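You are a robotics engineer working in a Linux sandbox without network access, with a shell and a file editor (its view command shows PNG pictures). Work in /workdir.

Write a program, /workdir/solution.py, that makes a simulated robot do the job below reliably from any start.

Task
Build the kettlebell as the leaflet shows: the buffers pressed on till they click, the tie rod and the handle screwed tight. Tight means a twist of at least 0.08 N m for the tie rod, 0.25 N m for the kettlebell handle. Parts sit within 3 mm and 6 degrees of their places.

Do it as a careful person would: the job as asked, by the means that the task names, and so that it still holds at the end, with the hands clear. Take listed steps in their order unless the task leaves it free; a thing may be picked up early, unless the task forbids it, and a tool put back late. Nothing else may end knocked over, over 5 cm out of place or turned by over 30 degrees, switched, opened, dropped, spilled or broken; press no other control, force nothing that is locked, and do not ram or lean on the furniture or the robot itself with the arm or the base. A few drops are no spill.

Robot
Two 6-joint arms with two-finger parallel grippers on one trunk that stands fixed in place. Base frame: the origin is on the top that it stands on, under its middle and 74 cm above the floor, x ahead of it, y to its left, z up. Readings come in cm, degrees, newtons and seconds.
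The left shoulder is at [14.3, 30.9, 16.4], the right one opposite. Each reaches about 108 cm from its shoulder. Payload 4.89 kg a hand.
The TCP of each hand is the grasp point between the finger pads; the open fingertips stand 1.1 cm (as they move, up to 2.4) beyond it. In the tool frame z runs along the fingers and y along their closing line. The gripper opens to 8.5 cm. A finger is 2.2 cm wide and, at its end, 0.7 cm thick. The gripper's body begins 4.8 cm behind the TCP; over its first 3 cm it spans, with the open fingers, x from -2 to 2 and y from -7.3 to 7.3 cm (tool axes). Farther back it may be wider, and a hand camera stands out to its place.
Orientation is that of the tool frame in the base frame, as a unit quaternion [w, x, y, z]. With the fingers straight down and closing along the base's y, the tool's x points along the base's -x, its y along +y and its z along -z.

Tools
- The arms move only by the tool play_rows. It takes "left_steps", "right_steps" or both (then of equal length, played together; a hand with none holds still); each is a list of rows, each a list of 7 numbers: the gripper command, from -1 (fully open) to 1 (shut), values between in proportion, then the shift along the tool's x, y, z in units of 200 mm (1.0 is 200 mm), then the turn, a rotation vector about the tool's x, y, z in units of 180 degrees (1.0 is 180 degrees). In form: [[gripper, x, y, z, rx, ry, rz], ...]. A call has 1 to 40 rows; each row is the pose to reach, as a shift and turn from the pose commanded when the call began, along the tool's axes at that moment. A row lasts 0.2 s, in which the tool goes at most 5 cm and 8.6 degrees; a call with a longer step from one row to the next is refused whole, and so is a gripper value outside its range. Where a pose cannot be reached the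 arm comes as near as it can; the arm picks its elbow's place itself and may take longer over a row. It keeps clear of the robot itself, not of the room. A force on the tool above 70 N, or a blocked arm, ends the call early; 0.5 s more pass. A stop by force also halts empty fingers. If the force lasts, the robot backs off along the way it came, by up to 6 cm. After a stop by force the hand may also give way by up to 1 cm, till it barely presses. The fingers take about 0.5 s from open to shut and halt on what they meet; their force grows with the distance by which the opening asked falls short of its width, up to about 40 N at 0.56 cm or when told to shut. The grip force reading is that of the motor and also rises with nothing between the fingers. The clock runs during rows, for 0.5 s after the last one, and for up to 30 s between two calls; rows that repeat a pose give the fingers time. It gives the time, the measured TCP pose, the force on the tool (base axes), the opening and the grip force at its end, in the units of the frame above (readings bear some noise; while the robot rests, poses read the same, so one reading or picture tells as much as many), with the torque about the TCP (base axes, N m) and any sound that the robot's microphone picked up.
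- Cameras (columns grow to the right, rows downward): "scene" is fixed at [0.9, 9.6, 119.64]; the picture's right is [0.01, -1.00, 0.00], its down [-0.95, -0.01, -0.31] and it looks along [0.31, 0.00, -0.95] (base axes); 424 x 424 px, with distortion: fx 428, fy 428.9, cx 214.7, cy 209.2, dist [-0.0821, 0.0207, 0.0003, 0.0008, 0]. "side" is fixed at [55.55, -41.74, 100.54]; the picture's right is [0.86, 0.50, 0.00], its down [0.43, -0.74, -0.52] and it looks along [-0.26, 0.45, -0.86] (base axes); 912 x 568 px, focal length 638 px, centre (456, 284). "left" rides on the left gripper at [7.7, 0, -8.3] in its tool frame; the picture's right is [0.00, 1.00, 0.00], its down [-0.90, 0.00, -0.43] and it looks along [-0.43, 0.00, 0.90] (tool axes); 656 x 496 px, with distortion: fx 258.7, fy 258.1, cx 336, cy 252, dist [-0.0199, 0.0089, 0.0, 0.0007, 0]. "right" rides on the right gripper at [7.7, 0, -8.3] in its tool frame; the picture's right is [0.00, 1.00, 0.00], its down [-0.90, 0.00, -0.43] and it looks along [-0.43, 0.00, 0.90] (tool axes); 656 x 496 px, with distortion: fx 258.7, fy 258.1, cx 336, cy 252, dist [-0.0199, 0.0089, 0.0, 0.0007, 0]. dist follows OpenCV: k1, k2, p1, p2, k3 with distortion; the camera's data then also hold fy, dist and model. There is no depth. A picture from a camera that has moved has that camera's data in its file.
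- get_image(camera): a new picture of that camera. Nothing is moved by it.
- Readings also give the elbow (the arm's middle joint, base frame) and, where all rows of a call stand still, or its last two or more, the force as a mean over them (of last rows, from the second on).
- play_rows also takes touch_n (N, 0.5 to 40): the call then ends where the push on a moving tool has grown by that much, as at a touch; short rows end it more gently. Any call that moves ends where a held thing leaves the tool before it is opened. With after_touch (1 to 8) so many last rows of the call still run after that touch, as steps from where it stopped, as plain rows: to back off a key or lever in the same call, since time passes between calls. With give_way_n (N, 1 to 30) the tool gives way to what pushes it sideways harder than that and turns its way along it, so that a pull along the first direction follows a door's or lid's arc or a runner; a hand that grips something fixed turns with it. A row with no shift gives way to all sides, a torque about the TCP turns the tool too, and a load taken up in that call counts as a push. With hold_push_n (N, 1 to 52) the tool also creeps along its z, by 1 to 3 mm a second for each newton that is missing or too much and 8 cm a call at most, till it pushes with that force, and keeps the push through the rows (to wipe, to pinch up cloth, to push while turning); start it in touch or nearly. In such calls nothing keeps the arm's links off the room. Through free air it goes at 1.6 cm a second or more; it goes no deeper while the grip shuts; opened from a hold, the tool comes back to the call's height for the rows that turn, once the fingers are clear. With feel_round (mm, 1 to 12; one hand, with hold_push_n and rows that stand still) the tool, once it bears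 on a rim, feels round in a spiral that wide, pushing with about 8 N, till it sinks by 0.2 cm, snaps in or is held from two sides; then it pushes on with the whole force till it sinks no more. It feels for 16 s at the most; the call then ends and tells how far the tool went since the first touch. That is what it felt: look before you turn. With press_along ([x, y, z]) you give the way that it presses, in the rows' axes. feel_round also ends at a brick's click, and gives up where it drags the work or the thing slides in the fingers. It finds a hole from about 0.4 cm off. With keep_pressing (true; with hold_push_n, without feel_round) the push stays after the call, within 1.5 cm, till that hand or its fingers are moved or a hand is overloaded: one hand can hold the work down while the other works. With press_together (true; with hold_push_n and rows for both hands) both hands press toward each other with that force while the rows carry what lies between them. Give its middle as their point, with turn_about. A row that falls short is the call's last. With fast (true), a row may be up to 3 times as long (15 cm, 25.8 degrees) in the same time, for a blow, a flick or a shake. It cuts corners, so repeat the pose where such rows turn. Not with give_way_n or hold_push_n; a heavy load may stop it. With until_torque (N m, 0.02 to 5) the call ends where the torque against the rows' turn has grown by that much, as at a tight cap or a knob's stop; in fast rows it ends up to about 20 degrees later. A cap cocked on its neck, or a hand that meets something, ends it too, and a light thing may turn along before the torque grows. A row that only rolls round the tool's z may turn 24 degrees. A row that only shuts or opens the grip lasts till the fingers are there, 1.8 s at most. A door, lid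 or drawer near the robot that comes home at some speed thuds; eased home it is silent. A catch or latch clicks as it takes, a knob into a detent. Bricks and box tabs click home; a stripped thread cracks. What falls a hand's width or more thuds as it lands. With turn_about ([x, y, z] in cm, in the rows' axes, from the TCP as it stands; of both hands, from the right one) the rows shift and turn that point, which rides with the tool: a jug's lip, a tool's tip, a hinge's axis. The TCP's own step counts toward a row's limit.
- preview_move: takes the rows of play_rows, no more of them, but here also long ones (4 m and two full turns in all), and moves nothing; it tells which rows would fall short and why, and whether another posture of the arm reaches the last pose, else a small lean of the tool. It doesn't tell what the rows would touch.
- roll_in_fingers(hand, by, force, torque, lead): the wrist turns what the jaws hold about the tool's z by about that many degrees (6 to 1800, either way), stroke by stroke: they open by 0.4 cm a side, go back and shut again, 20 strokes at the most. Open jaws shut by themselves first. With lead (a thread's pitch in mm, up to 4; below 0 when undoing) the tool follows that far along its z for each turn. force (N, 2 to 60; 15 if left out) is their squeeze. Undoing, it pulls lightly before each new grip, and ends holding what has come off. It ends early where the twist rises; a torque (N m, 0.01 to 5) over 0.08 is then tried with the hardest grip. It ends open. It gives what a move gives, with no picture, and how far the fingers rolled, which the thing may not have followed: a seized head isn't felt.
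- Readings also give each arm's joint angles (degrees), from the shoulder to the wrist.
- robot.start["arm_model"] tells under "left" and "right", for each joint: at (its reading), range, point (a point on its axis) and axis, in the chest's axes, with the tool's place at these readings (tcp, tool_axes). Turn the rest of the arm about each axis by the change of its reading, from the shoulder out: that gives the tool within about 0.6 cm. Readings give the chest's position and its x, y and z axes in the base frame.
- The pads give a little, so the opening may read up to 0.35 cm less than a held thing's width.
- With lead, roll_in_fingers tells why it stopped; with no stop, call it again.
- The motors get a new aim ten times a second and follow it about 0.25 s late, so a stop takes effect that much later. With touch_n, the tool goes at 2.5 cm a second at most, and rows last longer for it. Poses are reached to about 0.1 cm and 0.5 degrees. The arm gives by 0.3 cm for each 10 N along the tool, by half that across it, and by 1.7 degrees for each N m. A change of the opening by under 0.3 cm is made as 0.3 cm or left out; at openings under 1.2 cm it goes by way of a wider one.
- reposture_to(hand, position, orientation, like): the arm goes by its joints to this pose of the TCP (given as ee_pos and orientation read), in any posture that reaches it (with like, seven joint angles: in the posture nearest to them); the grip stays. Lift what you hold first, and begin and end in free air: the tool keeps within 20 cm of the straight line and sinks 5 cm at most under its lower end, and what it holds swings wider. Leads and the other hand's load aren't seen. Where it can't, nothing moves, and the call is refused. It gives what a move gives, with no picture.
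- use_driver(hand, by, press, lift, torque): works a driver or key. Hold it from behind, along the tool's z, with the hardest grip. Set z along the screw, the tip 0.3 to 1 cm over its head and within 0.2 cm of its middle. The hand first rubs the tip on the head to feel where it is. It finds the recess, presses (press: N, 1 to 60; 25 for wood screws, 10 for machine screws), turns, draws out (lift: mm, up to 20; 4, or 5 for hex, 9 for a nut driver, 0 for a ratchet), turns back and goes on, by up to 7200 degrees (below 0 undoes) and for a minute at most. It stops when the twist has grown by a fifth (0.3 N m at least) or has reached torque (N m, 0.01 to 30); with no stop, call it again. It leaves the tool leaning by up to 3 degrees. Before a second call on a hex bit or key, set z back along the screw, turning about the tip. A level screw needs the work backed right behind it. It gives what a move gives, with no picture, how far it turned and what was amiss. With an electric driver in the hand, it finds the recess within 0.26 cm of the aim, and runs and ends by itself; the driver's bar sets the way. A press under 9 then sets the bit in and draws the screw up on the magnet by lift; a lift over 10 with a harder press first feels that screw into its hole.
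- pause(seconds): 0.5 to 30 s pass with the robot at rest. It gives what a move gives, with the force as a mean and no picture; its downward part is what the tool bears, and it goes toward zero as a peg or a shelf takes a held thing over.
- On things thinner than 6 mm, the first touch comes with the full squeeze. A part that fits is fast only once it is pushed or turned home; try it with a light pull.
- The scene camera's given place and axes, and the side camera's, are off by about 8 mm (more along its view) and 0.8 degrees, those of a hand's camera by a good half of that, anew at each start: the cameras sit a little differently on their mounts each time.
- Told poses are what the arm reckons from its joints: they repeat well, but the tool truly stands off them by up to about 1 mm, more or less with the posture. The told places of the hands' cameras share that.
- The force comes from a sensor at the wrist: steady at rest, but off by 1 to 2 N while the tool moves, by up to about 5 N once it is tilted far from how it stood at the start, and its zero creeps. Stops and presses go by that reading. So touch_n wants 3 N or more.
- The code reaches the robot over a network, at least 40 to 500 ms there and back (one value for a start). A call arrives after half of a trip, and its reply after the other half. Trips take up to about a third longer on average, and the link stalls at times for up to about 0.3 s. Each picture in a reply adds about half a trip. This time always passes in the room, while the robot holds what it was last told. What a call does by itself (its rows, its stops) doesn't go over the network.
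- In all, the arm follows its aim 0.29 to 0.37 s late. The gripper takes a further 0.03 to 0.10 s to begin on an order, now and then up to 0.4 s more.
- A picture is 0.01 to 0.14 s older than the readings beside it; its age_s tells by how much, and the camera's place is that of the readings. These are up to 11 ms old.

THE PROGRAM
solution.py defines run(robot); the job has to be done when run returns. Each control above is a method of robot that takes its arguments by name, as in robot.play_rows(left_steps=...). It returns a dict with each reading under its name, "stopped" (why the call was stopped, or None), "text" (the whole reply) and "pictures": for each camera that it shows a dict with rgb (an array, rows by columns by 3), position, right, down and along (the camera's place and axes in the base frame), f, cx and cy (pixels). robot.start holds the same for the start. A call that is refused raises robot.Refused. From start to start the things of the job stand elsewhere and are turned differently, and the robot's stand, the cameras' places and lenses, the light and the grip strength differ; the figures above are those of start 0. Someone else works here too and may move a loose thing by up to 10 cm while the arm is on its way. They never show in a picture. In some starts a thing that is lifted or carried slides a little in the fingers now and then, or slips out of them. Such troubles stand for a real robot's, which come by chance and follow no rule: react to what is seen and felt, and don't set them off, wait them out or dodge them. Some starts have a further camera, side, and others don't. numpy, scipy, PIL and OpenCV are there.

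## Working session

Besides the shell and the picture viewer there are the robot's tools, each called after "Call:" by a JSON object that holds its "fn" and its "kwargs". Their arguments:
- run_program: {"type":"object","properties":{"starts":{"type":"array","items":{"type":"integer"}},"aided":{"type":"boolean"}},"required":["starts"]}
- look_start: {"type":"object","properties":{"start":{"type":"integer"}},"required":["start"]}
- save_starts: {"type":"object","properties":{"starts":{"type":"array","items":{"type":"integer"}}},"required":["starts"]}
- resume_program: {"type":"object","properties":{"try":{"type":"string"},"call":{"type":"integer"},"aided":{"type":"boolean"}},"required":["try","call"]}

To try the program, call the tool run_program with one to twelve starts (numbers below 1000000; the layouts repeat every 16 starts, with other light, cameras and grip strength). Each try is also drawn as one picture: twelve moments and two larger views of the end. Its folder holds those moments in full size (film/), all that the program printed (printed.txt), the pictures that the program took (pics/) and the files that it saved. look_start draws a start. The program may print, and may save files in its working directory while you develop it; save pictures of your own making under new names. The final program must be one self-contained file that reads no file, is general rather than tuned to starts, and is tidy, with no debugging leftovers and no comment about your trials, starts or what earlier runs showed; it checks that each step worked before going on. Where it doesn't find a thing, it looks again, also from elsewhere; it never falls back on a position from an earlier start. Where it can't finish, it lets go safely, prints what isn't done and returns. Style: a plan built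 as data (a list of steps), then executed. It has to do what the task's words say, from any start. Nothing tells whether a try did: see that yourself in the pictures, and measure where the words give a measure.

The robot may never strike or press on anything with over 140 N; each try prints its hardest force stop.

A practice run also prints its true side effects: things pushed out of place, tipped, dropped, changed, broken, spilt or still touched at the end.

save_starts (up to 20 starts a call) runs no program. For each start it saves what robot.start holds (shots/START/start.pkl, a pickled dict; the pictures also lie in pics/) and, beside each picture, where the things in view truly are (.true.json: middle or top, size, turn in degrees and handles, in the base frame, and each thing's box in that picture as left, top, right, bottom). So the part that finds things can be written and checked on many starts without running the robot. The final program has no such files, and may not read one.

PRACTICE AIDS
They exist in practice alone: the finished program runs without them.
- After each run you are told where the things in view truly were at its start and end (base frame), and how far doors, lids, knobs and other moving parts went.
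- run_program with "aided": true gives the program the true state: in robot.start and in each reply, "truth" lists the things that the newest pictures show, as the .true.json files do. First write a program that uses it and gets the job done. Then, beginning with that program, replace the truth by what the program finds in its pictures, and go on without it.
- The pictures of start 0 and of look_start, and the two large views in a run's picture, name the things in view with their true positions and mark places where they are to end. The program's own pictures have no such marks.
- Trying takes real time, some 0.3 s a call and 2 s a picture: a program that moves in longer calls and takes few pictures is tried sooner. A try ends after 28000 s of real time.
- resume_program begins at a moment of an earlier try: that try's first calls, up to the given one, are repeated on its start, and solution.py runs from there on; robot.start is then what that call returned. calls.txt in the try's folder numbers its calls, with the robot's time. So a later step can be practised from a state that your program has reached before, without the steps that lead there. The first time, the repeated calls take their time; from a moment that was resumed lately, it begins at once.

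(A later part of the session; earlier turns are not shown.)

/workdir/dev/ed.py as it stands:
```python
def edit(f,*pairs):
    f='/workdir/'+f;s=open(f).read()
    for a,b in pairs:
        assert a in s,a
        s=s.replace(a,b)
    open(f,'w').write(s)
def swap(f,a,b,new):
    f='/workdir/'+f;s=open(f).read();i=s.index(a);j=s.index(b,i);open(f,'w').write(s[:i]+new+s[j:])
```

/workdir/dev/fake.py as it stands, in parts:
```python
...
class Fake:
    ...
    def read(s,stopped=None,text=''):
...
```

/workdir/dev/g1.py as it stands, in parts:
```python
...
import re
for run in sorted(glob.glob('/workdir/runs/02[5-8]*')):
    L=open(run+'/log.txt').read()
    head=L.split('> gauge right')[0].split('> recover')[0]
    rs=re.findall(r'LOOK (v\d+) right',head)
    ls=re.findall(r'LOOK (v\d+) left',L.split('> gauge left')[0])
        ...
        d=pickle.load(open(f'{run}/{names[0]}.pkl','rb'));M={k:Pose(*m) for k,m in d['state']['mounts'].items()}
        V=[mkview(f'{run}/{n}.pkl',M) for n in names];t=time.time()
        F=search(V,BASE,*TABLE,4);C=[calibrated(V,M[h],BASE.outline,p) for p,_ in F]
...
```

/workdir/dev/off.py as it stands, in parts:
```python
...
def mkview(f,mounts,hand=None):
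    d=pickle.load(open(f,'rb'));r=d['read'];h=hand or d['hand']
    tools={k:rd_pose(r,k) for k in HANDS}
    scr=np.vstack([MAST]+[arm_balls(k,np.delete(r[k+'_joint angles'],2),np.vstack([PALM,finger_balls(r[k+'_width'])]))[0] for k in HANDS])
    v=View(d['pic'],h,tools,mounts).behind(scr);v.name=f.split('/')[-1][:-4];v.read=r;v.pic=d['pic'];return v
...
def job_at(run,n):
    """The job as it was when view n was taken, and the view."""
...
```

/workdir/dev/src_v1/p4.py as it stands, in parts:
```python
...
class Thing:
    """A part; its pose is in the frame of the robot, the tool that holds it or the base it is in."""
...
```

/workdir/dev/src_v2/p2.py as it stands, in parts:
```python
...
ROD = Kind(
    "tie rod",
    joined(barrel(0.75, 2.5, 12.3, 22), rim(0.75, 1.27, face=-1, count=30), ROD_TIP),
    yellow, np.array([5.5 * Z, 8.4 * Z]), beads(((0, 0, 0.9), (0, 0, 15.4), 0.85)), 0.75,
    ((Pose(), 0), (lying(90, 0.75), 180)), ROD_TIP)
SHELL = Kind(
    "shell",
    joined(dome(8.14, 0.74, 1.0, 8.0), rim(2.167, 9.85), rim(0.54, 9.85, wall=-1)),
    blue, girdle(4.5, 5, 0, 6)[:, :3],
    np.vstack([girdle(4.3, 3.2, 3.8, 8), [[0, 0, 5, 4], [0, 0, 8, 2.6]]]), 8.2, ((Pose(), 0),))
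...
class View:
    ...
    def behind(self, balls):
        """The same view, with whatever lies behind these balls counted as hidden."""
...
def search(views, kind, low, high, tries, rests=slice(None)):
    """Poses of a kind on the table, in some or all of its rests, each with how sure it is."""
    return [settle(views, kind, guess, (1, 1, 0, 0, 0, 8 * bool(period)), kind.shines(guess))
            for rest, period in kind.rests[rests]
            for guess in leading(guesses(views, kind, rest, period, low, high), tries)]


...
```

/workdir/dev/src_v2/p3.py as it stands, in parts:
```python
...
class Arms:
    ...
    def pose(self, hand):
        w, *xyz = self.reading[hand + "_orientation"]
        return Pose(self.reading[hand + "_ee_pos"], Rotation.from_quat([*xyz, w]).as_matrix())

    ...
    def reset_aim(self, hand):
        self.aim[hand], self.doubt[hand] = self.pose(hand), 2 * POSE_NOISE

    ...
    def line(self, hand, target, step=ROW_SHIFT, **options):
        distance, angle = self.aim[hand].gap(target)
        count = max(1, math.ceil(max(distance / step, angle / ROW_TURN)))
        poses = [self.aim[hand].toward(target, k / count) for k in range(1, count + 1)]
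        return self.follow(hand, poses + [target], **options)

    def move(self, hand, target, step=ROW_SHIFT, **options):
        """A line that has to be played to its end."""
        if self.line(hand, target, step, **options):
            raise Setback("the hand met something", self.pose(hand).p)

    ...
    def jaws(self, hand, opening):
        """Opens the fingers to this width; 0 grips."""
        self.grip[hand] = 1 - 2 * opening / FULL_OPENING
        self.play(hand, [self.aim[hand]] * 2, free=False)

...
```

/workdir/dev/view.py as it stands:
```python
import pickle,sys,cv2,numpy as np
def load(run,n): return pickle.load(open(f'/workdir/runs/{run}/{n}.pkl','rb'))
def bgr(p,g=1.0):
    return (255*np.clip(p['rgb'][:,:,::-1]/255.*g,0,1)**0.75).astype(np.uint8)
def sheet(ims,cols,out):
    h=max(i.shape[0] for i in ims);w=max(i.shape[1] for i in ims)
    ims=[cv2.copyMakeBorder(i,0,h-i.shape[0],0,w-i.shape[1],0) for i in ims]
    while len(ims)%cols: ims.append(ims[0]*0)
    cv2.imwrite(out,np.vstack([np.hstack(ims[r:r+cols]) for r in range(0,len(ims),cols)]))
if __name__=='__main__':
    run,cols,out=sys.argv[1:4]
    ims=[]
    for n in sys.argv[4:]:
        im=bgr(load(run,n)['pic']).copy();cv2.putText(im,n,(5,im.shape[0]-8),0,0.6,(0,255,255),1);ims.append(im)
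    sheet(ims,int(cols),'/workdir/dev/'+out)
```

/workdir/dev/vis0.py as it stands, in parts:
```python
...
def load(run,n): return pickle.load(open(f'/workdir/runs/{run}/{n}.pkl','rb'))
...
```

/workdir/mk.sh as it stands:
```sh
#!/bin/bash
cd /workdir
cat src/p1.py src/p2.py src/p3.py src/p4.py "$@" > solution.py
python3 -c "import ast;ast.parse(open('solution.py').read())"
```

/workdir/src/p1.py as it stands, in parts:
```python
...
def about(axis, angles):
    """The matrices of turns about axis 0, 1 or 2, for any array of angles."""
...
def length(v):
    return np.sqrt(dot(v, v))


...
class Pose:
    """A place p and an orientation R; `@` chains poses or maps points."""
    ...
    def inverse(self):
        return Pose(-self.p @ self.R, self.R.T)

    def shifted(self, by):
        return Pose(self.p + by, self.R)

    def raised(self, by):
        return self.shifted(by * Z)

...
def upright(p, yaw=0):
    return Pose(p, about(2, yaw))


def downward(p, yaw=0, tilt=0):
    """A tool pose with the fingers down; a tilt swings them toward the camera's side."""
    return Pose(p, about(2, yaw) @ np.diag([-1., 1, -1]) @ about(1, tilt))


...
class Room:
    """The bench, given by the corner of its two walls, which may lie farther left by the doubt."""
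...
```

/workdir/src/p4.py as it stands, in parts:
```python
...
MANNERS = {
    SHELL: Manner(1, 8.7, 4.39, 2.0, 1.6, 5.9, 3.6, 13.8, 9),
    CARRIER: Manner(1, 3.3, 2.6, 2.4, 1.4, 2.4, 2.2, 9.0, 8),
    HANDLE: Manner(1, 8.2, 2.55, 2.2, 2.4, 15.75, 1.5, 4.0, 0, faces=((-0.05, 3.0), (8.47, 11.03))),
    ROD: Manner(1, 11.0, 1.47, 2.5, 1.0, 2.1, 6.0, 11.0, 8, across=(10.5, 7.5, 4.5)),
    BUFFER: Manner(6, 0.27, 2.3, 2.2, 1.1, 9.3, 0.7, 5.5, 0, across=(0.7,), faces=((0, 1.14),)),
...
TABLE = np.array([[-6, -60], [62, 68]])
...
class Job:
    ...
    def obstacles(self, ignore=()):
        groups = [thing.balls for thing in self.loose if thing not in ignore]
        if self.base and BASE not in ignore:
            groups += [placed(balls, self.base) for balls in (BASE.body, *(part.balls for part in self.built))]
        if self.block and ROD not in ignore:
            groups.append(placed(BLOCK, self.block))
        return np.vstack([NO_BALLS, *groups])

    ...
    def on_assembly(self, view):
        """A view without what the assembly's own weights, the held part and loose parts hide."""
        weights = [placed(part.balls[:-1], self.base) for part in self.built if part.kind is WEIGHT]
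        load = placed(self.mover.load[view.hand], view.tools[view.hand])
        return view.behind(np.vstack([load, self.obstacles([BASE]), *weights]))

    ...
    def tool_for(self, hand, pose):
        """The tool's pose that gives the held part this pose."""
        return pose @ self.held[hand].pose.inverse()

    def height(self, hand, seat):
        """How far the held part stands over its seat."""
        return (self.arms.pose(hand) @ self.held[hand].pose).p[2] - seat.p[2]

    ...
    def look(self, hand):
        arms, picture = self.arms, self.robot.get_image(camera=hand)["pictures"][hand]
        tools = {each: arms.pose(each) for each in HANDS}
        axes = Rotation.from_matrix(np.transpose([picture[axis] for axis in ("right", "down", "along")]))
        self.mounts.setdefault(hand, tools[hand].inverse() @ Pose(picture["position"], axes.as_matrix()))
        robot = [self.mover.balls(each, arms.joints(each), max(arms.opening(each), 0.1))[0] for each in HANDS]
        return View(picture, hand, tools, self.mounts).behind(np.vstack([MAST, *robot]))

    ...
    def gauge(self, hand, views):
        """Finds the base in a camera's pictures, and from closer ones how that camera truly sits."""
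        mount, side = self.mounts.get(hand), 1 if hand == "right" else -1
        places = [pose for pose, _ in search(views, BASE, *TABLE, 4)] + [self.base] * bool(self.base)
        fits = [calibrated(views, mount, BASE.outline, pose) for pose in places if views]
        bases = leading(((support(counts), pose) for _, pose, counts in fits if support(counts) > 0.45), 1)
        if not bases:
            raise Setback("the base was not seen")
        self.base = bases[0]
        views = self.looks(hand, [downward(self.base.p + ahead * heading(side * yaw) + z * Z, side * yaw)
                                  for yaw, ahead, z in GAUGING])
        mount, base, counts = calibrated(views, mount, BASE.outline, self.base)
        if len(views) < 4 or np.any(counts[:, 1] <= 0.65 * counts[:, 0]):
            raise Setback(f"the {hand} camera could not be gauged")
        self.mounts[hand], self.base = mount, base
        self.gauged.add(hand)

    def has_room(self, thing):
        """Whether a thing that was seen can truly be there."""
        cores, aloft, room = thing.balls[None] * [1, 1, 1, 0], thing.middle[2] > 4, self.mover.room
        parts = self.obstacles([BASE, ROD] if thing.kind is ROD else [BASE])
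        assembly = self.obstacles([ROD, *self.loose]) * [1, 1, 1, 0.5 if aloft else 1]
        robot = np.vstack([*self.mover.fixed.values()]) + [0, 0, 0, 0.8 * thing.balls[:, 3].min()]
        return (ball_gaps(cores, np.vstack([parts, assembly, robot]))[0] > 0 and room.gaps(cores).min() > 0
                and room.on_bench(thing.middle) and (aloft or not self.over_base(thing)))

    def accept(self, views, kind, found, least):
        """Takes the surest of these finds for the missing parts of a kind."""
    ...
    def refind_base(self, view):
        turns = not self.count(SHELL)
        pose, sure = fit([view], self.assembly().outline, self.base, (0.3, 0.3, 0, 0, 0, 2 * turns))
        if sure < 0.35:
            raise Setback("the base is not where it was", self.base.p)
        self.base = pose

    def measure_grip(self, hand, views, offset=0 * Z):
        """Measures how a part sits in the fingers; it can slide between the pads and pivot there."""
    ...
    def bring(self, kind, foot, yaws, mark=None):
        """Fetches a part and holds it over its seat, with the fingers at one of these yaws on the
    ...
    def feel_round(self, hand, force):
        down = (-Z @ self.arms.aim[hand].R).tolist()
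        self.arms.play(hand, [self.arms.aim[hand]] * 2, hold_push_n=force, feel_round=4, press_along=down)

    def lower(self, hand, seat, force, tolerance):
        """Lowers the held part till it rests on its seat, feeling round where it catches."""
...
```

```bash
cd /workdir/dev; sed -i 's/if support(counts) > 0.45), 1)/if support(counts) > 0.5), 1)/' ../src/p4.py; cat lay.py | head -20; cat > g2.py <<'EOF'
from off import *
import re
for run in sorted(glob.glob('/workdir/runs/02[5-8]*'))[int(sys.argv[1])::2]:
    L=open(run+'/log.txt').read();s=int(run.split('start')[1])
    head=L.split('===== insert_carrier')[0].split('> recover')[-1].split('> scan')[0]
    head=re.sub(r'\n  .*','',head)
    names=re.findall(r'LOOK (v\d+)',head)
    call=re.search(r'insert_carrier \(\) call (\d+)',L)[1];st=pickle.load(open(f'{run}/state{call}.pkl','rb'))[0]
    job,_=job_at(run.split('/')[-1],names[-1][1:]);job.mounts.update({h:Pose(*m) for h,m in st['mounts'].items()})
    job.base=Pose(*st['base']);job.mover.room=Room(*st['room']);job.loose=[]
    V=[mkview(f'{run}/{n}.pkl',job.mounts) for n in names];out=[]
    for kind in MANNERS:
        clear=[v.behind(job.obstacles([ROD])) for v in V]
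        F=search(clear,kind,*TABLE,2*MANNERS[kind].count+3,slice(1))
        job.accept(clear,kind,F,0.41)
        got=[t for t in job.loose if t.kind is kind]
        good=[s_ for p,s_ in F if any(p is t.pose or length(p.p-t.pose.p)<1e-6 for t in got)]
        bad=[(s_,p.p[:2].round().tolist()) for p,s_ in F if job.has_room(Thing(kind,p))]
        out.append(f"{kind.name[:4]} {len(got)} {min(good,default=0):.2f}/{max(bad,default=(0,))[0]:.2f}"+(str(max(bad)[1]) if bad and max(bad)[0]>0.38 else ''))
    print(run.split('/')[-1],len(names),np.array(st['room'][0]),st['room'][1],*out,sep=' | ',flush=True)
EOF
python3 g2.py 0 > f1.txt 2>&1 & python3 g2.py 1 > f2.txt 2>&1; wait; sort f1.txt f2.txt
```

```text
import json,glob,pickle,numpy as np
def things(i):
    T=[]
    for f in sorted(glob.glob(f'/workdir/shots/{i}/pics/*.true.json')):
        for t in json.load(open(f))['things']:
            if not any(u['name']==t['name'] and u.get('centre')==t.get('centre') for u in T): T.append(t)
    return T
if __name__=='__main__':
  for i in range(16):
    s=pickle.load(open(f'shots/{i}/start.pkl','rb'))
    print('==',i,s['left_ee_pos'],s['left_orientation'],s['right_ee_pos'],s['right_orientation'],s['chest position'], s['arm_model']['left']['point'][0], s['arm_model']['right']['point'][0])
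    print('   cams',{c:(p['position'].tolist(),p['rgb'].shape,p['f']) for c,p in s['pictures'].items() if c in('scene','side')}, [ (p['rgb'].shape,p['f']) for c,p in s['pictures'].items() if c=='left'])
    T=things(i)
    for n in sorted(set(t['name'] for t in T)):
        L=[t for t in T if t['name']==n]
        print('  ',n,len(L),L[0]['size'],[(t['centre'][0],t['centre'][1])+((t['yaw'],t['tilt'],t['centre'][2]) if len(L)==1 else ()) for t in L], [k for k in L[0] if k not in('name','centre','size','yaw','tilt','foot_top_z','box')] or '')
025_start23 | 12 | [66.5 55.5] | 0 | shel 1 0.74/0.00 | carr 1 0.71/0.00 | hand 1 0.60/0.00 | tie  1 0.58/0.00 | buff 6 0.66/0.00 | weig 6 0.58/0.27
025_start24 | 12 | [71.5 60.5] | 0 | shel 1 0.76/0.00 | carr 1 0.73/0.00 | hand 1 0.67/0.00 | tie  1 0.58/0.00 | buff 6 0.83/0.00 | weig 6 0.53/0.17
025_start26 | 12 | [66.5 55. ] | 0 | shel 1 0.89/0.00 | carr 1 0.85/0.00 | hand 1 0.72/0.00 | tie  1 0.65/0.00 | buff 6 0.79/0.00 | weig 6 0.62/0.23
025_start27 | 12 | [71.5 70.5] | 0 | shel 1 0.77/0.00 | carr 1 0.72/0.00 | hand 1 0.81/0.00 | tie  1 0.62/0.00 | buff 6 0.78/0.00 | weig 6 0.59/0.31
025_start28 | 12 | [71.5 55.5] | 0 | shel 1 0.83/0.00 | carr 1 0.75/0.00 | hand 1 0.70/0.00 | tie  1 0.72/0.00 | buff 6 0.70/0.00 | weig 6 0.59/0.28
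025_start29 | 12 | [71.5 60. ] | 0 | shel 1 0.74/0.00 | carr 1 0.71/0.00 | hand 1 0.72/0.00 | tie  1 0.62/0.00 | buff 6 0.78/0.00 | weig 6 0.58/0.17
025_start30 | 12 | [71.5 55. ] | 0 | shel 1 0.79/0.00 | carr 1 0.76/0.00 | hand 1 0.60/0.00 | tie  1 0.64/0.00 | buff 6 0.79/0.00 | weig 6 0.58/0.42[-2.0, -38.0]
025_start31 | 12 | [71.5 70. ] | 0 | shel 1 0.83/0.00 | carr 1 0.79/0.00 | hand 1 0.76/0.00 | tie  1 0.55/0.00 | buff 6 0.74/0.00 | weig 6 0.66/0.33
026_start17 | 12 | [72.  64.5] | 0 | shel 1 0.87/0.00 | carr 1 0.80/0.00 | hand 1 0.71/0.00 | tie  1 0.66/0.00 | buff 6 0.81/0.00 | weig 6 0.64/0.27
026_start18 | 12 | [66.  55.5] | 0 | shel 1 0.71/0.00 | carr 1 0.75/0.00 | hand 1 0.60/0.00 | tie  1 0.60/0.00 | buff 6 0.77/0.00 | weig 6 0.55/0.00
026_start21 | 12 | [72.  59.5] | 0 | shel 1 0.73/0.00 | carr 1 0.70/0.00 | hand 1 0.69/0.00 | tie  1 0.61/0.00 | buff 6 0.70/0.00 | weig 6 0.56/0.19
026_start22 | 12 | [66.5 55.5] | 0 | shel 1 0.85/0.00 | carr 1 0.85/0.00 | hand 1 0.76/0.00 | tie  1 0.61/0.00 | buff 6 0.84/0.00 | weig 6 0.58/0.24
026_start23 | 12 | [66.5 55. ] | 0 | shel 1 0.84/0.00 | carr 1 0.83/0.00 | hand 1 0.74/0.00 | tie  1 0.63/0.00 | buff 6 0.84/0.00 | weig 6 0.63/0.32
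026_start24 | 12 | [71.5 60.5] | 0 | shel 1 0.79/0.00 | carr 1 0.75/0.00 | hand 1 0.67/0.00 | tie  1 0.62/0.00 | buff 6 0.78/0.00 | weig 6 0.54/0.19
026_start25 | 12 | [71.5 59. ] | 0 | shel 1 0.69/0.00 | carr 1 0.66/0.00 | hand 1 0.63/0.00 | tie  1 0.57/0.00 | buff 6 0.64/0.00 | weig 6 0.53/0.16
026_start30 | 11 | [71.5 54. ] | 0 | shel 1 0.79/0.00 | carr 1 0.73/0.00 | hand 1 0.57/0.00 | tie  1 0.60/0.00 | buff 6 0.78/0.00 | weig 6 0.56/0.30
027_start32 | 12 | [71. 70.] | 0 | shel 1 0.79/0.00 | carr 1 0.67/0.00 | hand 1 0.75/0.00 | tie  1 0.55/0.00 | buff 6 0.79/0.00 | weig 6 0.53/0.41[-2.0, -37.0]
027_start33 | 12 | [71.5 65. ] | 0 | shel 1 0.91/0.00 | carr 1 0.84/0.00 | hand 1 0.84/0.00 | tie  1 0.61/0.00 | buff 6 0.84/0.00 | weig 6 0.62/0.28
027_start34 | 12 | [66.5 55.5] | 0 | shel 1 0.75/0.00 | carr 1 0.70/0.00 | hand 1 0.62/0.00 | tie  1 0.62/0.00 | buff 6 0.79/0.00 | weig 6 0.53/0.49[-6.0, 41.0]
027_start35 | 12 | [71.5 55. ] | 0 | shel 1 0.82/0.00 | carr 1 0.82/0.00 | hand 1 0.70/0.00 | tie  1 0.68/0.00 | buff 6 0.90/0.00 | weig 6 0.60/0.39[-1.0, 36.0]
027_start36 | 12 | [71.5 70. ] | 0 | shel 1 0.86/0.00 | carr 1 0.74/0.00 | hand 1 0.84/0.00 | tie  1 0.59/0.00 | buff 6 0.81/0.00 | weig 6 0.59/0.32
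027_start37 | 12 | [72.  60.5] | 0 | shel 1 0.70/0.00 | carr 1 0.73/0.00 | hand 1 0.70/0.00 | tie  1 0.58/0.00 | buff 6 0.69/0.00 | weig 6 0.52/0.14
027_start38 | 11 | [66. 55.] | 0 | shel 1 0.90/0.00 | carr 1 0.85/0.00 | hand 1 0.75/0.00 | tie  1 0.65/0.00 | buff 6 0.74/0.00 | weig 6 0.62/0.30
027_start39 | 11 | [66.5 55.5] | 0 | shel 1 0.72/0.00 | carr 1 0.70/0.00 | hand 1 0.52/0.00 | tie  1 0.58/0.00 | buff 6 0.73/0.00 | weig 6 0.53/0.26
028_start32 | 12 | [71. 70.] | 0 | shel 1 0.76/0.00 | carr 1 0.67/0.00 | hand 1 0.74/0.00 | tie  1 0.61/0.00 | buff 6 0.67/0.00 | weig 6 0.54/0.21
028_start40 | 12 | [71.5 59. ] | 0 | shel 1 0.81/0.00 | carr 1 0.70/0.00 | hand 1 0.71/0.00 | tie  1 0.62/0.00 | buff 6 0.77/0.00 | weig 6 0.54/0.20
028_start41 | 12 | [71.5 60. ] | 0 | shel 1 0.67/0.00 | carr 1 0.63/0.00 | hand 1 0.59/0.00 | tie  1 0.57/0.00 | buff 6 0.60/0.00 | weig 6 0.57/0.00
028_start42 | 12 | [66.5 54.5] | 0 | shel 1 0.80/0.00 | carr 1 0.76/0.00 | hand 1 0.72/0.00 | tie  1 0.61/0.00 | buff 6 0.81/0.00 | weig 6 0.47/0.26
028_start43 | 12 | [71.5 70. ] | 0 | shel 1 0.75/0.00 | carr 1 0.77/0.00 | hand 1 0.80/0.00 | tie  1 0.56/0.00 | buff 6 0.80/0.00 | weig 6 0.57/0.26
028_start44 | 12 | [72. 55.] | 0 | shel 1 0.77/0.00 | carr 1 0.67/0.00 | hand 1 0.59/0.00 | tie  1 0.66/0.00 | buff 6 0.70/0.00 | weig 6 0.54/0.27
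028_start45 | 12 | [71.5 60.5] | 0 | shel 1 0.76/0.00 | carr 1 0.70/0.00 | hand 1 0.69/0.00 | tie  1 0.58/0.00 | buff 6 0.74/0.00 | weig 6 0.61/0.23
028_start46 | 11 | [71.5 55. ] | 0 | shel 1 0.88/0.00 | carr 1 0.85/0.00 | hand 1 0.63/0.00 | tie  1 0.68/0.00 | buff 6 0.82/0.00 | weig 6 0.57/0.19
028_start47 | 12 | [71.5 70. ] | 0 | shel 1 0.77/0.00 | carr 1 0.69/0.00 | hand 1 0.89/0.00 | tie  1 0.57/0.00 | buff 6 0.72/0.00 | weig 6 0.44/0.26
```

```bash
cd /workdir/dev; python3 - <<'EOF'
import ed
ed.edit('src/p4.py',('''        robot = np.vstack([*self.mover.fixed.values()]) + [0, 0, 0, 0.8 * thing.balls[:, 3].min()]
''','''        robot = np.vstack([balls + [-behind, 0, 0, 0.8 * thing.balls[:, 3].min()]
                           for balls in self.mover.fixed.values() for behind in (0, 6)])
'''),('"""Whether a thing that was seen can truly be there."""','"""Whether a thing that was seen can truly be there; behind the robot\'s columns none counts."""'))
EOF
cat > x_shell.py <<'EOF'

def _shell_test(self):
    arms = self.arms
    hand, seat = self.bring(SHELL, MANNERS[SHELL].seat * Z, range(0, 360, 30))
    self.lower(hand, seat, 10, 0.35)
    rng = np.random.default_rng(1)
    for name, step, soft in (("fast", 0.4, 0), ("slow", 0.08, 0), ("fast soft", 0.4, 1), ("fast", 0.4, 0), ("slow", 0.08, 0), ("fast soft", 0.4, 1)):
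        arms.jaws(hand, MANNERS[SHELL].width + 1.5)
        arms.line(hand, arms.pose(hand).raised(0.0), free=False)
        arms.jaws(hand, 4.1 if soft else 0)
        home = downward(arms.pose(hand).p, arms.pose(hand).yaw - 180)
        out = []
        for k in range(30):
            off = np.r_[rng.normal(0, 0.06, 2), 0]
            a = arms.line(hand, home.shifted(off).raised(1.1), step=0.5, free=False)
            b = arms.line(hand, home.shifted(off).raised(-0.5), step=step, touch_n=10, free=False)
            h = arms.pose(hand).p[2] - home.p[2]
            spike = [m for t in (a, b) for m in re.findall(r"limit at (\d+)", t or "")]
            out.append(f"{h:.1f}" + ("!" + "/".join(spike) + ("u" if a else "") if spike else ""))
        print(name, arms.reading[hand + "_grip_force"], " ".join(out))
        if h > 0.3:
            self.feel_round(hand, 14)
PLAN = [("t", _shell_test)]
EOF
python3 resume.py 028_start46 close_shell x_shell.py
```

```text
try 028_start46 call 461 ===== close_shell () call 461
```

Call:
{"fn": "resume_program", "kwargs": {"try": "028_start46", "call": 461}}

```text
start 46: the program ran to its end; ended at 1744 s after 457 calls; force stops 1, the hardest at 87 N; side effects: kb shell is still touched; picture: runs/029_start46/film.png
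truly, at the start (base frame, cm): kettlebell base middle [37.3, -3.2, 3.3], turned 177.0 degrees; weight carrier middle [34.0, 16.7, 2.8], turned 12.0 degrees; steel weight middle [36.7, 42.9, 3.8], turned 151.0 degrees; steel weight middle [34.9, 33.4, 3.8], turned 157.0 degrees; steel weight middle [26.5, 31.5, 3.8], turned 10.0 degrees; steel weight middle [48.1, 22.5, 3.8], turned 171.0 degrees; steel weight middle [9.1, 9.8, 3.8], turned -2.0 degrees; steel weight middle [22.5, -18.3, 3.8], turned -130.0 degrees; top shell middle [41.5, -30.0, 5.0], turned -90.0 degrees; rubber buffer middle [17.7, 8.8, 0.6], turned -87.0 degrees; rubber buffer middle [36.7, -15.0, 0.6], turned 108.0 degrees; rubber buffer middle [15.2, 2.8, 0.6], turned -123.0 degrees; rubber buffer middle [27.9, -38.7, 0.6], turned -111.0 degrees; rubber buffer middle [13.3, -11.1, 0.6], turned 119.0 degrees; rubber buffer middle [34.6, -42.3, 0.6], turned -34.0 degrees; tie rod middle [30.5, -18.5, 8.2], turned -90.0 degrees
truly, at the end (base frame, cm): kettlebell base middle [37.3, -3.2, 3.3], turned 178.0 degrees; weight carrier middle [37.3, -3.1, 5.2], turned -2.0 degrees; steel weight middle [39.2, -6.7, 6.2], turned 133.0 degrees; steel weight middle [35.4, 0.5, 6.2], turned -176.0 degrees; steel weight middle [33.2, -3.0, 6.2], turned -81.0 degrees; steel weight middle [41.4, -3.3, 6.2], turned 64.0 degrees; steel weight middle [35.1, -6.5, 6.2], turned 56.0 degrees; steel weight middle [39.5, 0.4, 6.2], turned -20.0 degrees; top shell middle [37.3, -3.1, 11.3], turned -94.0 degrees; rubber buffer middle [41.4, -3.3, 9.9], turned -73.0 degrees; rubber buffer middle [35.1, -6.5, 9.9], turned 2.0 degrees; rubber buffer middle [39.2, -6.7, 9.9], turned 131.0 degrees; rubber buffer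 middle [33.2, -3.0, 9.9], turned -23.0 degrees; rubber buffer middle [39.5, 0.4, 9.9], turned -172.0 degrees; rubber buffer middle [35.4, 0.5, 9.9], turned -37.0 degrees; tie rod middle [37.3, -3.2, 9.2], turned -88.0 degrees
fast 39.5 -0.0 0.5 0.5 0.5 0.5 0.5 0.5 0.5 0.5 0.5 0.5 0.5 0.6 0.5 0.5 0.5 0.5 0.4 0.4 0.4 0.4 0.4 0.4 0.4 0.4 0.5 0.4 0.4 0.4 0.5
slow 39.6 0.0 0.0 -0.0 0.1 0.0 0.0 0.0 0.0 0.1 0.0 0.0 0.1 0.0 0.1 0.0 0.0 0.0 0.1 0.0 0.1 0.0 0.0 0.0 0.0 0.0 0.0 0.0 0.1 0.0 0.0
fast soft 19.5 0.0 0.1 -0.4 -0.5 -0.5 -0.4 -0.5 -0.5 -0.5 -0.5 -0.5 -0.5 -0.5 -0.5 -0.5 -0.5 -0.5 -0.4 -0.5 -0.5 -0.4 -0.5 -0.5 -0.5 -0.1 0.0 -0.1 -0.1 -0.0 0.1
fast 39.4 -0.0 0.1 0.0 0.0 0.0 0.0 0.0 0.0 0.0 -0.0 0.0 -0.1 -0.0 0.0 -0.0 -0.0 -0.0 -0.1 0.0 -0.0 0.0 -0.0 -0.1 -0.0 -0.1 -0.0 -0.1 -0.1 -0.1 -0.1
slow 39.8 0.0 0.0 0.0 0.0 0.0 0.0 0.0 0.1 0.0 0.1 0.0 0.0 0.0 0.0 0.0 0.0 0.1 0.0 0.0 0.0 0.0 0.0 0.0 0.0 0.0 0.0 0.0 0.0 0.0 0.0
fast soft 19.3 -0.0 -0.0 -0.0 -0.0 -0.0 -0.0 -0.1 -0.1 -0.1 -0.1 -0.1 -0.1 -0.1 -0.1 -0.1 -0.1 -0.1 -0.1 -0.1 -0.2 -0.1 -0.1 -0.2 -0.2 -0.2 -0.2 -0.2 -0.2 -0.2 -0.2
The kettlebell is built.
calls 457 cpu 4
```

```bash
cd /workdir; grep -n "passed its limit" runs/029_start46/log.txt | cut -c1-220; grep -n -A14 "> lower" runs/029_start46/log.txt | grep -v adjust | cut -c1-200; grep "touch_n': 10\|feel_round\| 2r  " runs/029_start46/log.txt | sed -E 's/stopped in row ([0-9]+).*/r\1/; s/\{.touch_n.: 10\}//; s/T\[.*\]//' | awk 'NR%4==0' | cut -c1-110 | head -70
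```

```text
45:  #18 t926 R 2r {'hold_push_n': 14, 'feel_round': 4} [37.23 -3.08 16.93] y-2.9 l0.3 w4.41 F[-1.2 -6.7 -3.7] T[-0.37 -0.11  0.06] stopped in row 2 (right hand): the force on the tool passed its limit  
46:     TEXT right joints allow a turn about the tool's z of: [130.0, -210.0] | the right tool went since the first touch: [0.03, 0.09, -0.28] | head pan, tilt: [-11.1, 68.8] | stops so far: 1, the hardest at 87 N | stop
32:> lower right <[37.33 -3.15  5.9 ] yaw -2.3 lean 0.0> 10 0.35
33-  #14 t912 R 6r {'touch_n': 8} [37.33 -3.12 20.91] y-2.2 l0.3 w4.41 F[-0.4 -0.1 -4.9] T[ 0.02 -0.05  0.02]  
34-  #15 LOOK v4 right
35-  > measure_grip right [v4]
42-    =  shell<[ 0.02 -0.01 10.79] yaw 179.9 lean 179.9> (0.1s)
43-  #16 t914 R 2r  [37.33 -3.12 20.92] y-2.2 l0.3 w4.41 F[-0.2  0.1 -4.8] T[-0.01 -0.04  0.02]  
44-  #17 t916 R 14r {'touch_n': 10} [37.3  -3.14 17.28] y-2.2 l0.2 w4.41 F[-3.1 -1.4 -3.1] T[ 0.   -0.14  0.  ] stopped in row 12 (right hand): the force on the tool changed by as mu 
45-  #18 t926 R 2r {'hold_push_n': 14, 'feel_round': 4} [37.23 -3.08 16.93] y-2.9 l0.3 w4.41 F[-1.2 -6.7 -3.7] T[-0.37 -0.11  0.06] stopped in row 2 (right hand): the force on the tool passed its limi
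46-     TEXT right joints allow a turn about the tool's z of: [130.0, -210.0] | the right tool went since the first touch: [0.03, 0.09, -0.28] | head pan, tilt: [-11.1, 68.8] | stops so far: 1, the ha
  #16 t914 R 2r  [37.33 -3.12 20.92] y-2.2 l0.3 w4.41 F[-0.2  0.1 -4.8]   
#20 t929 R 2r  [37.27 -2.92 17.01] y-3.0 l0.9 w5.97 F[-1.1 -0.4 -0.7]   
#27 t939 R 6r  [37.39 -3.12 17.49] y-2.9 l0.5 w4.41 F[-1.5 -5.6 -0.3]  r4
#35 t950 R 6r  [37.34 -3.07 17.52] y-3.1 l0.5 w4.41 F[ 0.8 -6.   0.5]  r4
#43 t960 R 6r  [37.36 -3.1  17.5 ] y-3.0 l0.5 w4.41 F[-2.6 -5.5  0.2]  r4
#51 t970 R 6r  [37.35 -3.09 17.5 ] y-3.1 l0.3 w4.41 F[-1.9 -6.1  0.3]  r4
#59 t981 R 6r  [37.4  -3.22 17.39] y-3.0 l0.6 w4.41 F[-0.4  2.9  0.3]  r5
#67 t992 R 6r  [37.39 -3.17 17.43] y-3.0 l0.5 w4.41 F[-1.3 -0.3  0. ]  r5
#75 t1004 R 6r  [37.38 -3.18 17.42] y-2.9 l0.4 w4.41 F[-1.1  0.1 -2.9]  r5
#82 t1019 R 2r {'hold_push_n': 14, 'feel_round': 4} [37.36 -3.1  17.45] y-3.1 l0.2 w4.41 F[-0.8 -1.  -3.5]  r2
#87 t1027 R 11r  [37.37 -3.13 17.7 ] y-3.1 l0.3 w4.41 F[-0.7 -0.2 -5.4]   
#93 t1040 R 11r  [37.39 -3.14 17.78] y-3.1 l0.4 w4.41 F[-4.4  0.2 -3.3]   
#99 t1054 R 11r  [37.3  -3.12 17.7 ] y-3.1 l0.3 w4.41 F[-0.4 -0.4 -5.2]   
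#105 t1068 R 11r  [37.3  -3.07 17.72] y-3.0 l0.3 w4.41 F[-0.7 -0.3 -5. ]   
#111 t1082 R 11r  [37.31 -3.2  17.77] y-3.0 l0.6 w4.41 F[-0.6  0.  -5.3]   
#117 t1095 R 11r  [37.32 -3.16 17.72] y-3.0 l0.6 w4.41 F[-0.7 -0.2 -5.3]   
#123 t1108 R 11r  [37.35 -3.1  17.71] y-3.0 l0.6 w4.41 F[-0.3  0.  -5. ]   
#129 t1122 R 11r  [37.33 -3.06 17.67] y-3.0 l0.6 w4.41 F[-0.5 -0.3 -5.1]   
#135 t1135 R 11r  [37.33 -3.15 17.71] y-3.0 l0.6 w4.41 F[-0.7 -0.1 -5.1]   
#141 t1149 R 11r  [37.29 -3.1  17.69] y-3.0 l0.6 w4.41 F[-1.3 -0.2 -5.1]   
#147 t1162 R 11r  [37.29 -3.15 17.75] y-3.0 l0.6 w4.41 F[-0.6 -0.1 -5.5]   
#153 t1176 R 11r  [37.34 -3.12 17.76] y-3.0 l0.6 w4.41 F[-0.5  0.1 -5.2]   
#159 t1190 R 11r  [37.4  -3.11 17.86] y-3.0 l0.8 w4.41 F[-5.3 -3.3 -2.9]   
#165 t1203 R 11r  [37.3  -3.08 17.79] y-3.0 l0.6 w4.41 F[-0.6 -0.1 -5.3]   
#171 t1217 R 11r  [37.26 -3.09 17.79] y-3.1 l0.6 w4.41 F[ 3.1 -0.9 -4.2]   
#176 t1227 R 2r  [37.2  -3.1  17.48] y-3.0 l0.6 w5.97 F[-0.5 -0.1 -0.2]   
#182 t1236 R 6r  [37.06 -3.03 17.54] y-3.0 l0.7 w4.41 F[-0.7  0.  -4.9]  r6
#190 t1250 R 6r  [37.18 -3.08 17.07] y-3.0 l0.7 w4.41 F[-4.7 -2.1 -3.3]   
#198 t1264 R 6r  [37.15 -3.15 16.98] y-3.0 l0.7 w4.41 F[-1.7 -0.1 -4.4]   
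#206 t1278 R 6r  [37.16 -3.1  17.  ] y-3.0 l0.7 w4.41 F[-1.3 -0.5 -4.1]   
#214 t1292 R 6r  [37.14 -3.04 17.05] y-3.0 l0.9 w4.41 F[-5.  -4.7 -2.9]   
#222 t1306 R 6r  [37.14 -3.08 16.99] y-3.0 l0.7 w4.41 F[-0.9 -0.2 -5. ]   
#230 t1319 R 6r  [37.07 -3.09 17.49] y-3.0 l0.7 w4.41 F[-1.7 -1.  -3.6]  r6
#238 t1332 R 6r  [37.13 -3.06 17.56] y-3.0 l0.7 w4.41 F[-1.2 -0.1 -5.6]  r6
#243 t1339 R 6r  [37.15 -3.16 17.52] y-2.9 l0.6 w4.41 F[-0.5 -0.9 -3.2]  r6
#251 t1352 R 6r  [37.14 -3.13 17.54] y-2.9 l0.6 w4.41 F[-0.4 -0.8 -4.1]  r6
#259 t1365 R 6r  [37.25 -3.11 17.54] y-2.9 l0.6 w4.41 F[-0.8 -0.5 -3.4]  r6
#267 t1378 R 6r  [37.14 -3.14 17.5 ] y-2.7 l0.7 w4.41 F[-1.1 -0.4 -3.6]  r6
#275 t1391 R 6r  [37.17 -3.15 17.5 ] y-2.7 l0.8 w4.41 F[-0.5 -0.4 -3.5]  r6
#283 t1404 R 6r  [37.25 -3.15 17.53] y-2.7 l0.4 w4.41 F[-0.7 -1.  -3.2]  r6
#291 t1417 R 6r  [37.18 -3.18 17.47] y-2.6 l0.3 w4.41 F[-0.1  0.2 -3.5]  r6
#299 t1430 R 6r  [37.19 -3.2  17.47] y-2.6 l0.7 w4.41 F[-0.9 -1.  -3.7]  r6
#304 t1437 R 2r  [37.29 -3.21 17.47] y-2.6 l1.3 w4.41 F[-0.8 -0.4 -0.9]   
#310 t1451 R 11r  [37.33 -3.18 17.48] y-2.8 l0.6 w4.41 F[-2.   2.5 -1.1]  r10
#316 t1464 R 11r  [37.32 -3.21 17.48] y-2.6 l0.6 w4.41 F[-0.2  0.2 -2.3]  r9
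#322 t1477 R 11r  [37.38 -3.17 17.51] y-2.8 l0.6 w4.41 F[-1.2 -0.3 -3.1]  r9
#328 t1490 R 11r  [37.39 -3.18 17.52] y-2.3 l0.7 w4.41 F[-1.1 -0.2 -3.6]  r9
#334 t1504 R 11r  [37.4  -3.17 17.52] y-2.3 l0.8 w4.41 F[-1.   0.4 -3.2]  r9
#340 t1517 R 11r  [37.29 -3.21 17.47] y-2.3 l0.8 w4.41 F[ 0.4  0.7 -3.5]  r10
#346 t1531 R 11r  [37.4  -3.19 17.5 ] y-2.5 l0.5 w4.41 F[-0.7  0.2 -3.2]  r10
#352 t1545 R 11r  [37.33 -3.22 17.49] y-2.8 l0.4 w4.41 F[-0.8 -0.2 -2.6]  r9
#358 t1558 R 11r  [37.35 -3.19 17.49] y-2.6 l0.5 w4.41 F[-1.   0.9 -2.5]  r9
#364 t1571 R 11r  [37.33 -3.2  17.47] y-2.6 l0.6 w4.41 F[ 0.   0.4 -3.1]  r10
#370 t1585 R 11r  [37.37 -3.19 17.49] y-2.6 l0.5 w4.41 F[-0.8 -0.1 -2.8]  r9
#376 t1598 R 11r  [37.36 -3.18 17.49] y-2.6 l0.5 w4.41 F[-0.8  0.8 -3.9]  r9
#382 t1612 R 11r  [37.34 -3.16 17.47] y-2.6 l0.7 w4.41 F[-1.  -0.7 -3.6]  r9
#388 t1625 R 11r  [37.33 -3.18 17.48] y-2.6 l0.7 w4.41 F[-0.5  0.4 -3.5]  r9
#394 t1639 R 11r  [37.42 -3.2  17.5 ] y-2.8 l0.5 w4.41 F[-1.5  0.2 -3.9]  r10
#399 t1646 R 6r  [37.67 -3.2  17.48] y-2.6 l0.9 w4.41 F[-0.9 -0.2 -3.5]  r6
#407 t1659 R 6r  [37.62 -3.22 17.45] y-2.6 l0.9 w4.41 F[-0.4 -0.7 -3. ]  r6
#415 t1672 R 6r  [37.61 -3.24 17.41] y-2.8 l1.0 w4.41 F[ 0.1 -0.1 -3.4]  r6
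#423 t1685 R 6r  [37.61 -3.26 17.36] y-2.6 l0.9 w4.41 F[ 0.4  0.4 -3.4]  r6
#431 t1699 R 6r  [37.63 -3.26 17.34] y-2.8 l0.9 w4.41 F[ 0.3  0.4 -3.3]  r6
#439 t1712 R 6r  [37.68 -3.22 17.34] y-2.5 l1.2 w4.41 F[2.8 2.1 2.7]   
#447 t1726 R 6r  [37.68 -3.23 17.3 ] y-2.6 l1.2 w4.41 F[ 0.  -0.1  1.6]   
#455 t1740 R 6r  [37.7  -3.25 17.28] y-2.6 l1.2 w4.41 F[-0.8 -0.4  2.7]   
```

```bash
cd /workdir/dev; cat > x_shell.py <<'EOF'

def _shell_test(self):
    arms = self.arms
    hand, seat = self.bring(SHELL, MANNERS[SHELL].seat * Z, range(0, 360, 30))
    entry = seat.raised(4.2)
    arms.move(hand, self.tool_for(hand, entry), step=2, touch_n=8)
    rng = np.random.default_rng(1)
    spikes = []
    play = arms.play
    def spy(*a, **k):
        r = play(*a, **k); spikes.extend(re.findall(r"limit at (\d+)", r or "")); return r
    arms.play = spy
    top = Pose(9.85 * Z)
    def at(s, h, tilt, bias=0):
        return self.tool_for(hand, s.raised(h) @ top @ Pose((0, 0, 0), about(0, tilt)) @ top.inverse())
    for name in ("A", "B", "C"):
        out = []
        for k in range(14):
            del spikes[:]
            s = seat.shifted(np.r_[rng.normal(0, 0.05, 2), 0])
            self.measure_grip(hand, [self.look(hand)])
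            arms.line(hand, at(s, 3.2, 0), free=False)
            note = ""
            if arms.line(hand, at(s, 1.4, 0), step=0.4, touch_n=6, free=False):
                self.feel_round(hand, 8); note += "r"
                arms.line(hand, at(s, 1.4, 0), free=False)
            if name == "A":
                arms.line(hand, at(s, -0.8, 0), step=0.4, touch_n=10, free=False)
            else:
                T = 1.5 if name == "B" else 2.5
                arms.line(hand, at(s, 1.4, T), free=False)
                path = [at(s, 0.75, T), at(s, 0.7, T / 2), at(s, 0.6, 0), at(s, 0.4, -0.6), at(s, 0.1, -0.3), at(s, -0.3, 0), at(s, -0.8, 0)]
                arms.play(hand, path + path[-1:], free=False, touch_n=10)
            h = self.height(hand, seat)
            if h > 0.3:
                self.feel_round(hand, 14); note += f"f{self.height(hand, seat):.2f}"
            out.append(f"{h:.2f}{note}" + ("!" + "/".join(spikes) if spikes else ""))
            arms.line(hand, arms.aim[hand].raised(1.5), step=0.5, free=False)
            arms.line(hand, self.tool_for(hand, entry), step=1, free=False)
            arms.reset_aim(hand)
            if k % 5 == 4:
                arms.move(hand, self.tool_for(hand, seat.raised(13.8)))
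                arms.move(hand, self.tool_for(hand, seat.raised(13.8)).shifted(9 * np.cross(arms.aim[hand].R[:, 1], Z)))
                self.refind_base(self.on_assembly(self.look(hand)))
                seat = upright(self.base.p + 5.9 * Z, seat.yaw); entry = seat.raised(4.2)
                arms.move(hand, self.tool_for(hand, seat.raised(13.8))); arms.move(hand, self.tool_for(hand, entry), step=2)
        print(name, " ".join(out))
PLAN = [("t", _shell_test)]
EOF
python3 resume.py 028_start46 close_shell x_shell.py
```

```text
try 028_start46 call 461 ===== close_shell () call 461
```

Call:
{"fn": "resume_program", "kwargs": {"try": "028_start46", "call": 461}}

```text
start 46: the program ran to its end; ended at 1518 s after 357 calls; force stops 0; side effects: kb shell is still touched; picture: runs/030_start46/film.png
truly, at the start (base frame, cm): kettlebell base middle [37.3, -3.2, 3.3], turned 177.0 degrees; weight carrier middle [34.0, 16.7, 2.8], turned 12.0 degrees; steel weight middle [36.7, 42.9, 3.8], turned 151.0 degrees; steel weight middle [34.9, 33.4, 3.8], turned 157.0 degrees; steel weight middle [26.5, 31.5, 3.8], turned 10.0 degrees; steel weight middle [48.1, 22.5, 3.8], turned 171.0 degrees; steel weight middle [9.1, 9.8, 3.8], turned -2.0 degrees; steel weight middle [22.5, -18.3, 3.8], turned -130.0 degrees; top shell middle [41.5, -30.0, 5.0], turned -90.0 degrees; rubber buffer middle [17.7, 8.8, 0.6], turned -87.0 degrees; rubber buffer middle [36.7, -15.0, 0.6], turned 108.0 degrees; rubber buffer middle [15.2, 2.8, 0.6], turned -123.0 degrees; rubber buffer middle [27.9, -38.7, 0.6], turned -111.0 degrees; rubber buffer middle [13.3, -11.1, 0.6], turned 119.0 degrees; rubber buffer middle [34.6, -42.3, 0.6], turned -34.0 degrees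; tie rod middle [30.5, -18.5, 8.2], turned -90.0 degrees
truly, at the end (base frame, cm): kettlebell base middle [37.5, -2.9, 3.3], turned 177.0 degrees; weight carrier middle [37.4, -2.9, 5.2], turned -3.0 degrees; steel weight middle [39.3, -6.5, 6.2], turned 134.0 degrees; steel weight middle [35.6, 0.8, 6.2], turned -178.0 degrees; steel weight middle [33.3, -2.7, 6.2], turned -80.0 degrees; steel weight middle [41.5, -3.0, 6.2], turned 66.0 degrees; steel weight middle [35.2, -6.3, 6.2], turned 50.0 degrees; steel weight middle [39.6, 0.6, 6.2], turned -25.0 degrees; top shell middle [37.5, -2.9, 14.9], turned -75.0 degrees; rubber buffer middle [41.5, -3.0, 9.9], turned -71.0 degrees; rubber buffer middle [35.2, -6.3, 9.9], turned -5.0 degrees; rubber buffer middle [39.3, -6.5, 9.9], turned 132.0 degrees; rubber buffer middle [33.3, -2.7, 9.9], turned -22.0 degrees; rubber buffer middle [35.6, 0.8, 9.9], turned -39.0 degrees; tie rod middle [37.5, -2.9, 9.2], turned -90.0 degrees; kettlebell handle middle [22.1, -51.5, 1.8], turned 88.0 degrees
A 0.06 0.08 0.48f0.55 0.55rf0.63 0.12r 0.07 0.63f0.51 0.09 0.07 0.10 0.56f0.53 0.64rf0.08 0.08 0.58f0.49
B 0.02r 0.60rf0.47 0.07 0.50f0.09 0.07r 0.59f0.11 0.09 0.51f0.06 0.55f0.09 0.09 0.08 0.67f0.07 0.08 0.64f0.07
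C 0.57f0.05 0.08 0.09 0.08 0.54f0.10 0.08 0.10 0.65f0.59 0.07 0.59rf0.09 0.05 0.57f0.08 0.08 0.54f0.08
The kettlebell is built.
calls 357 cpu 10
```

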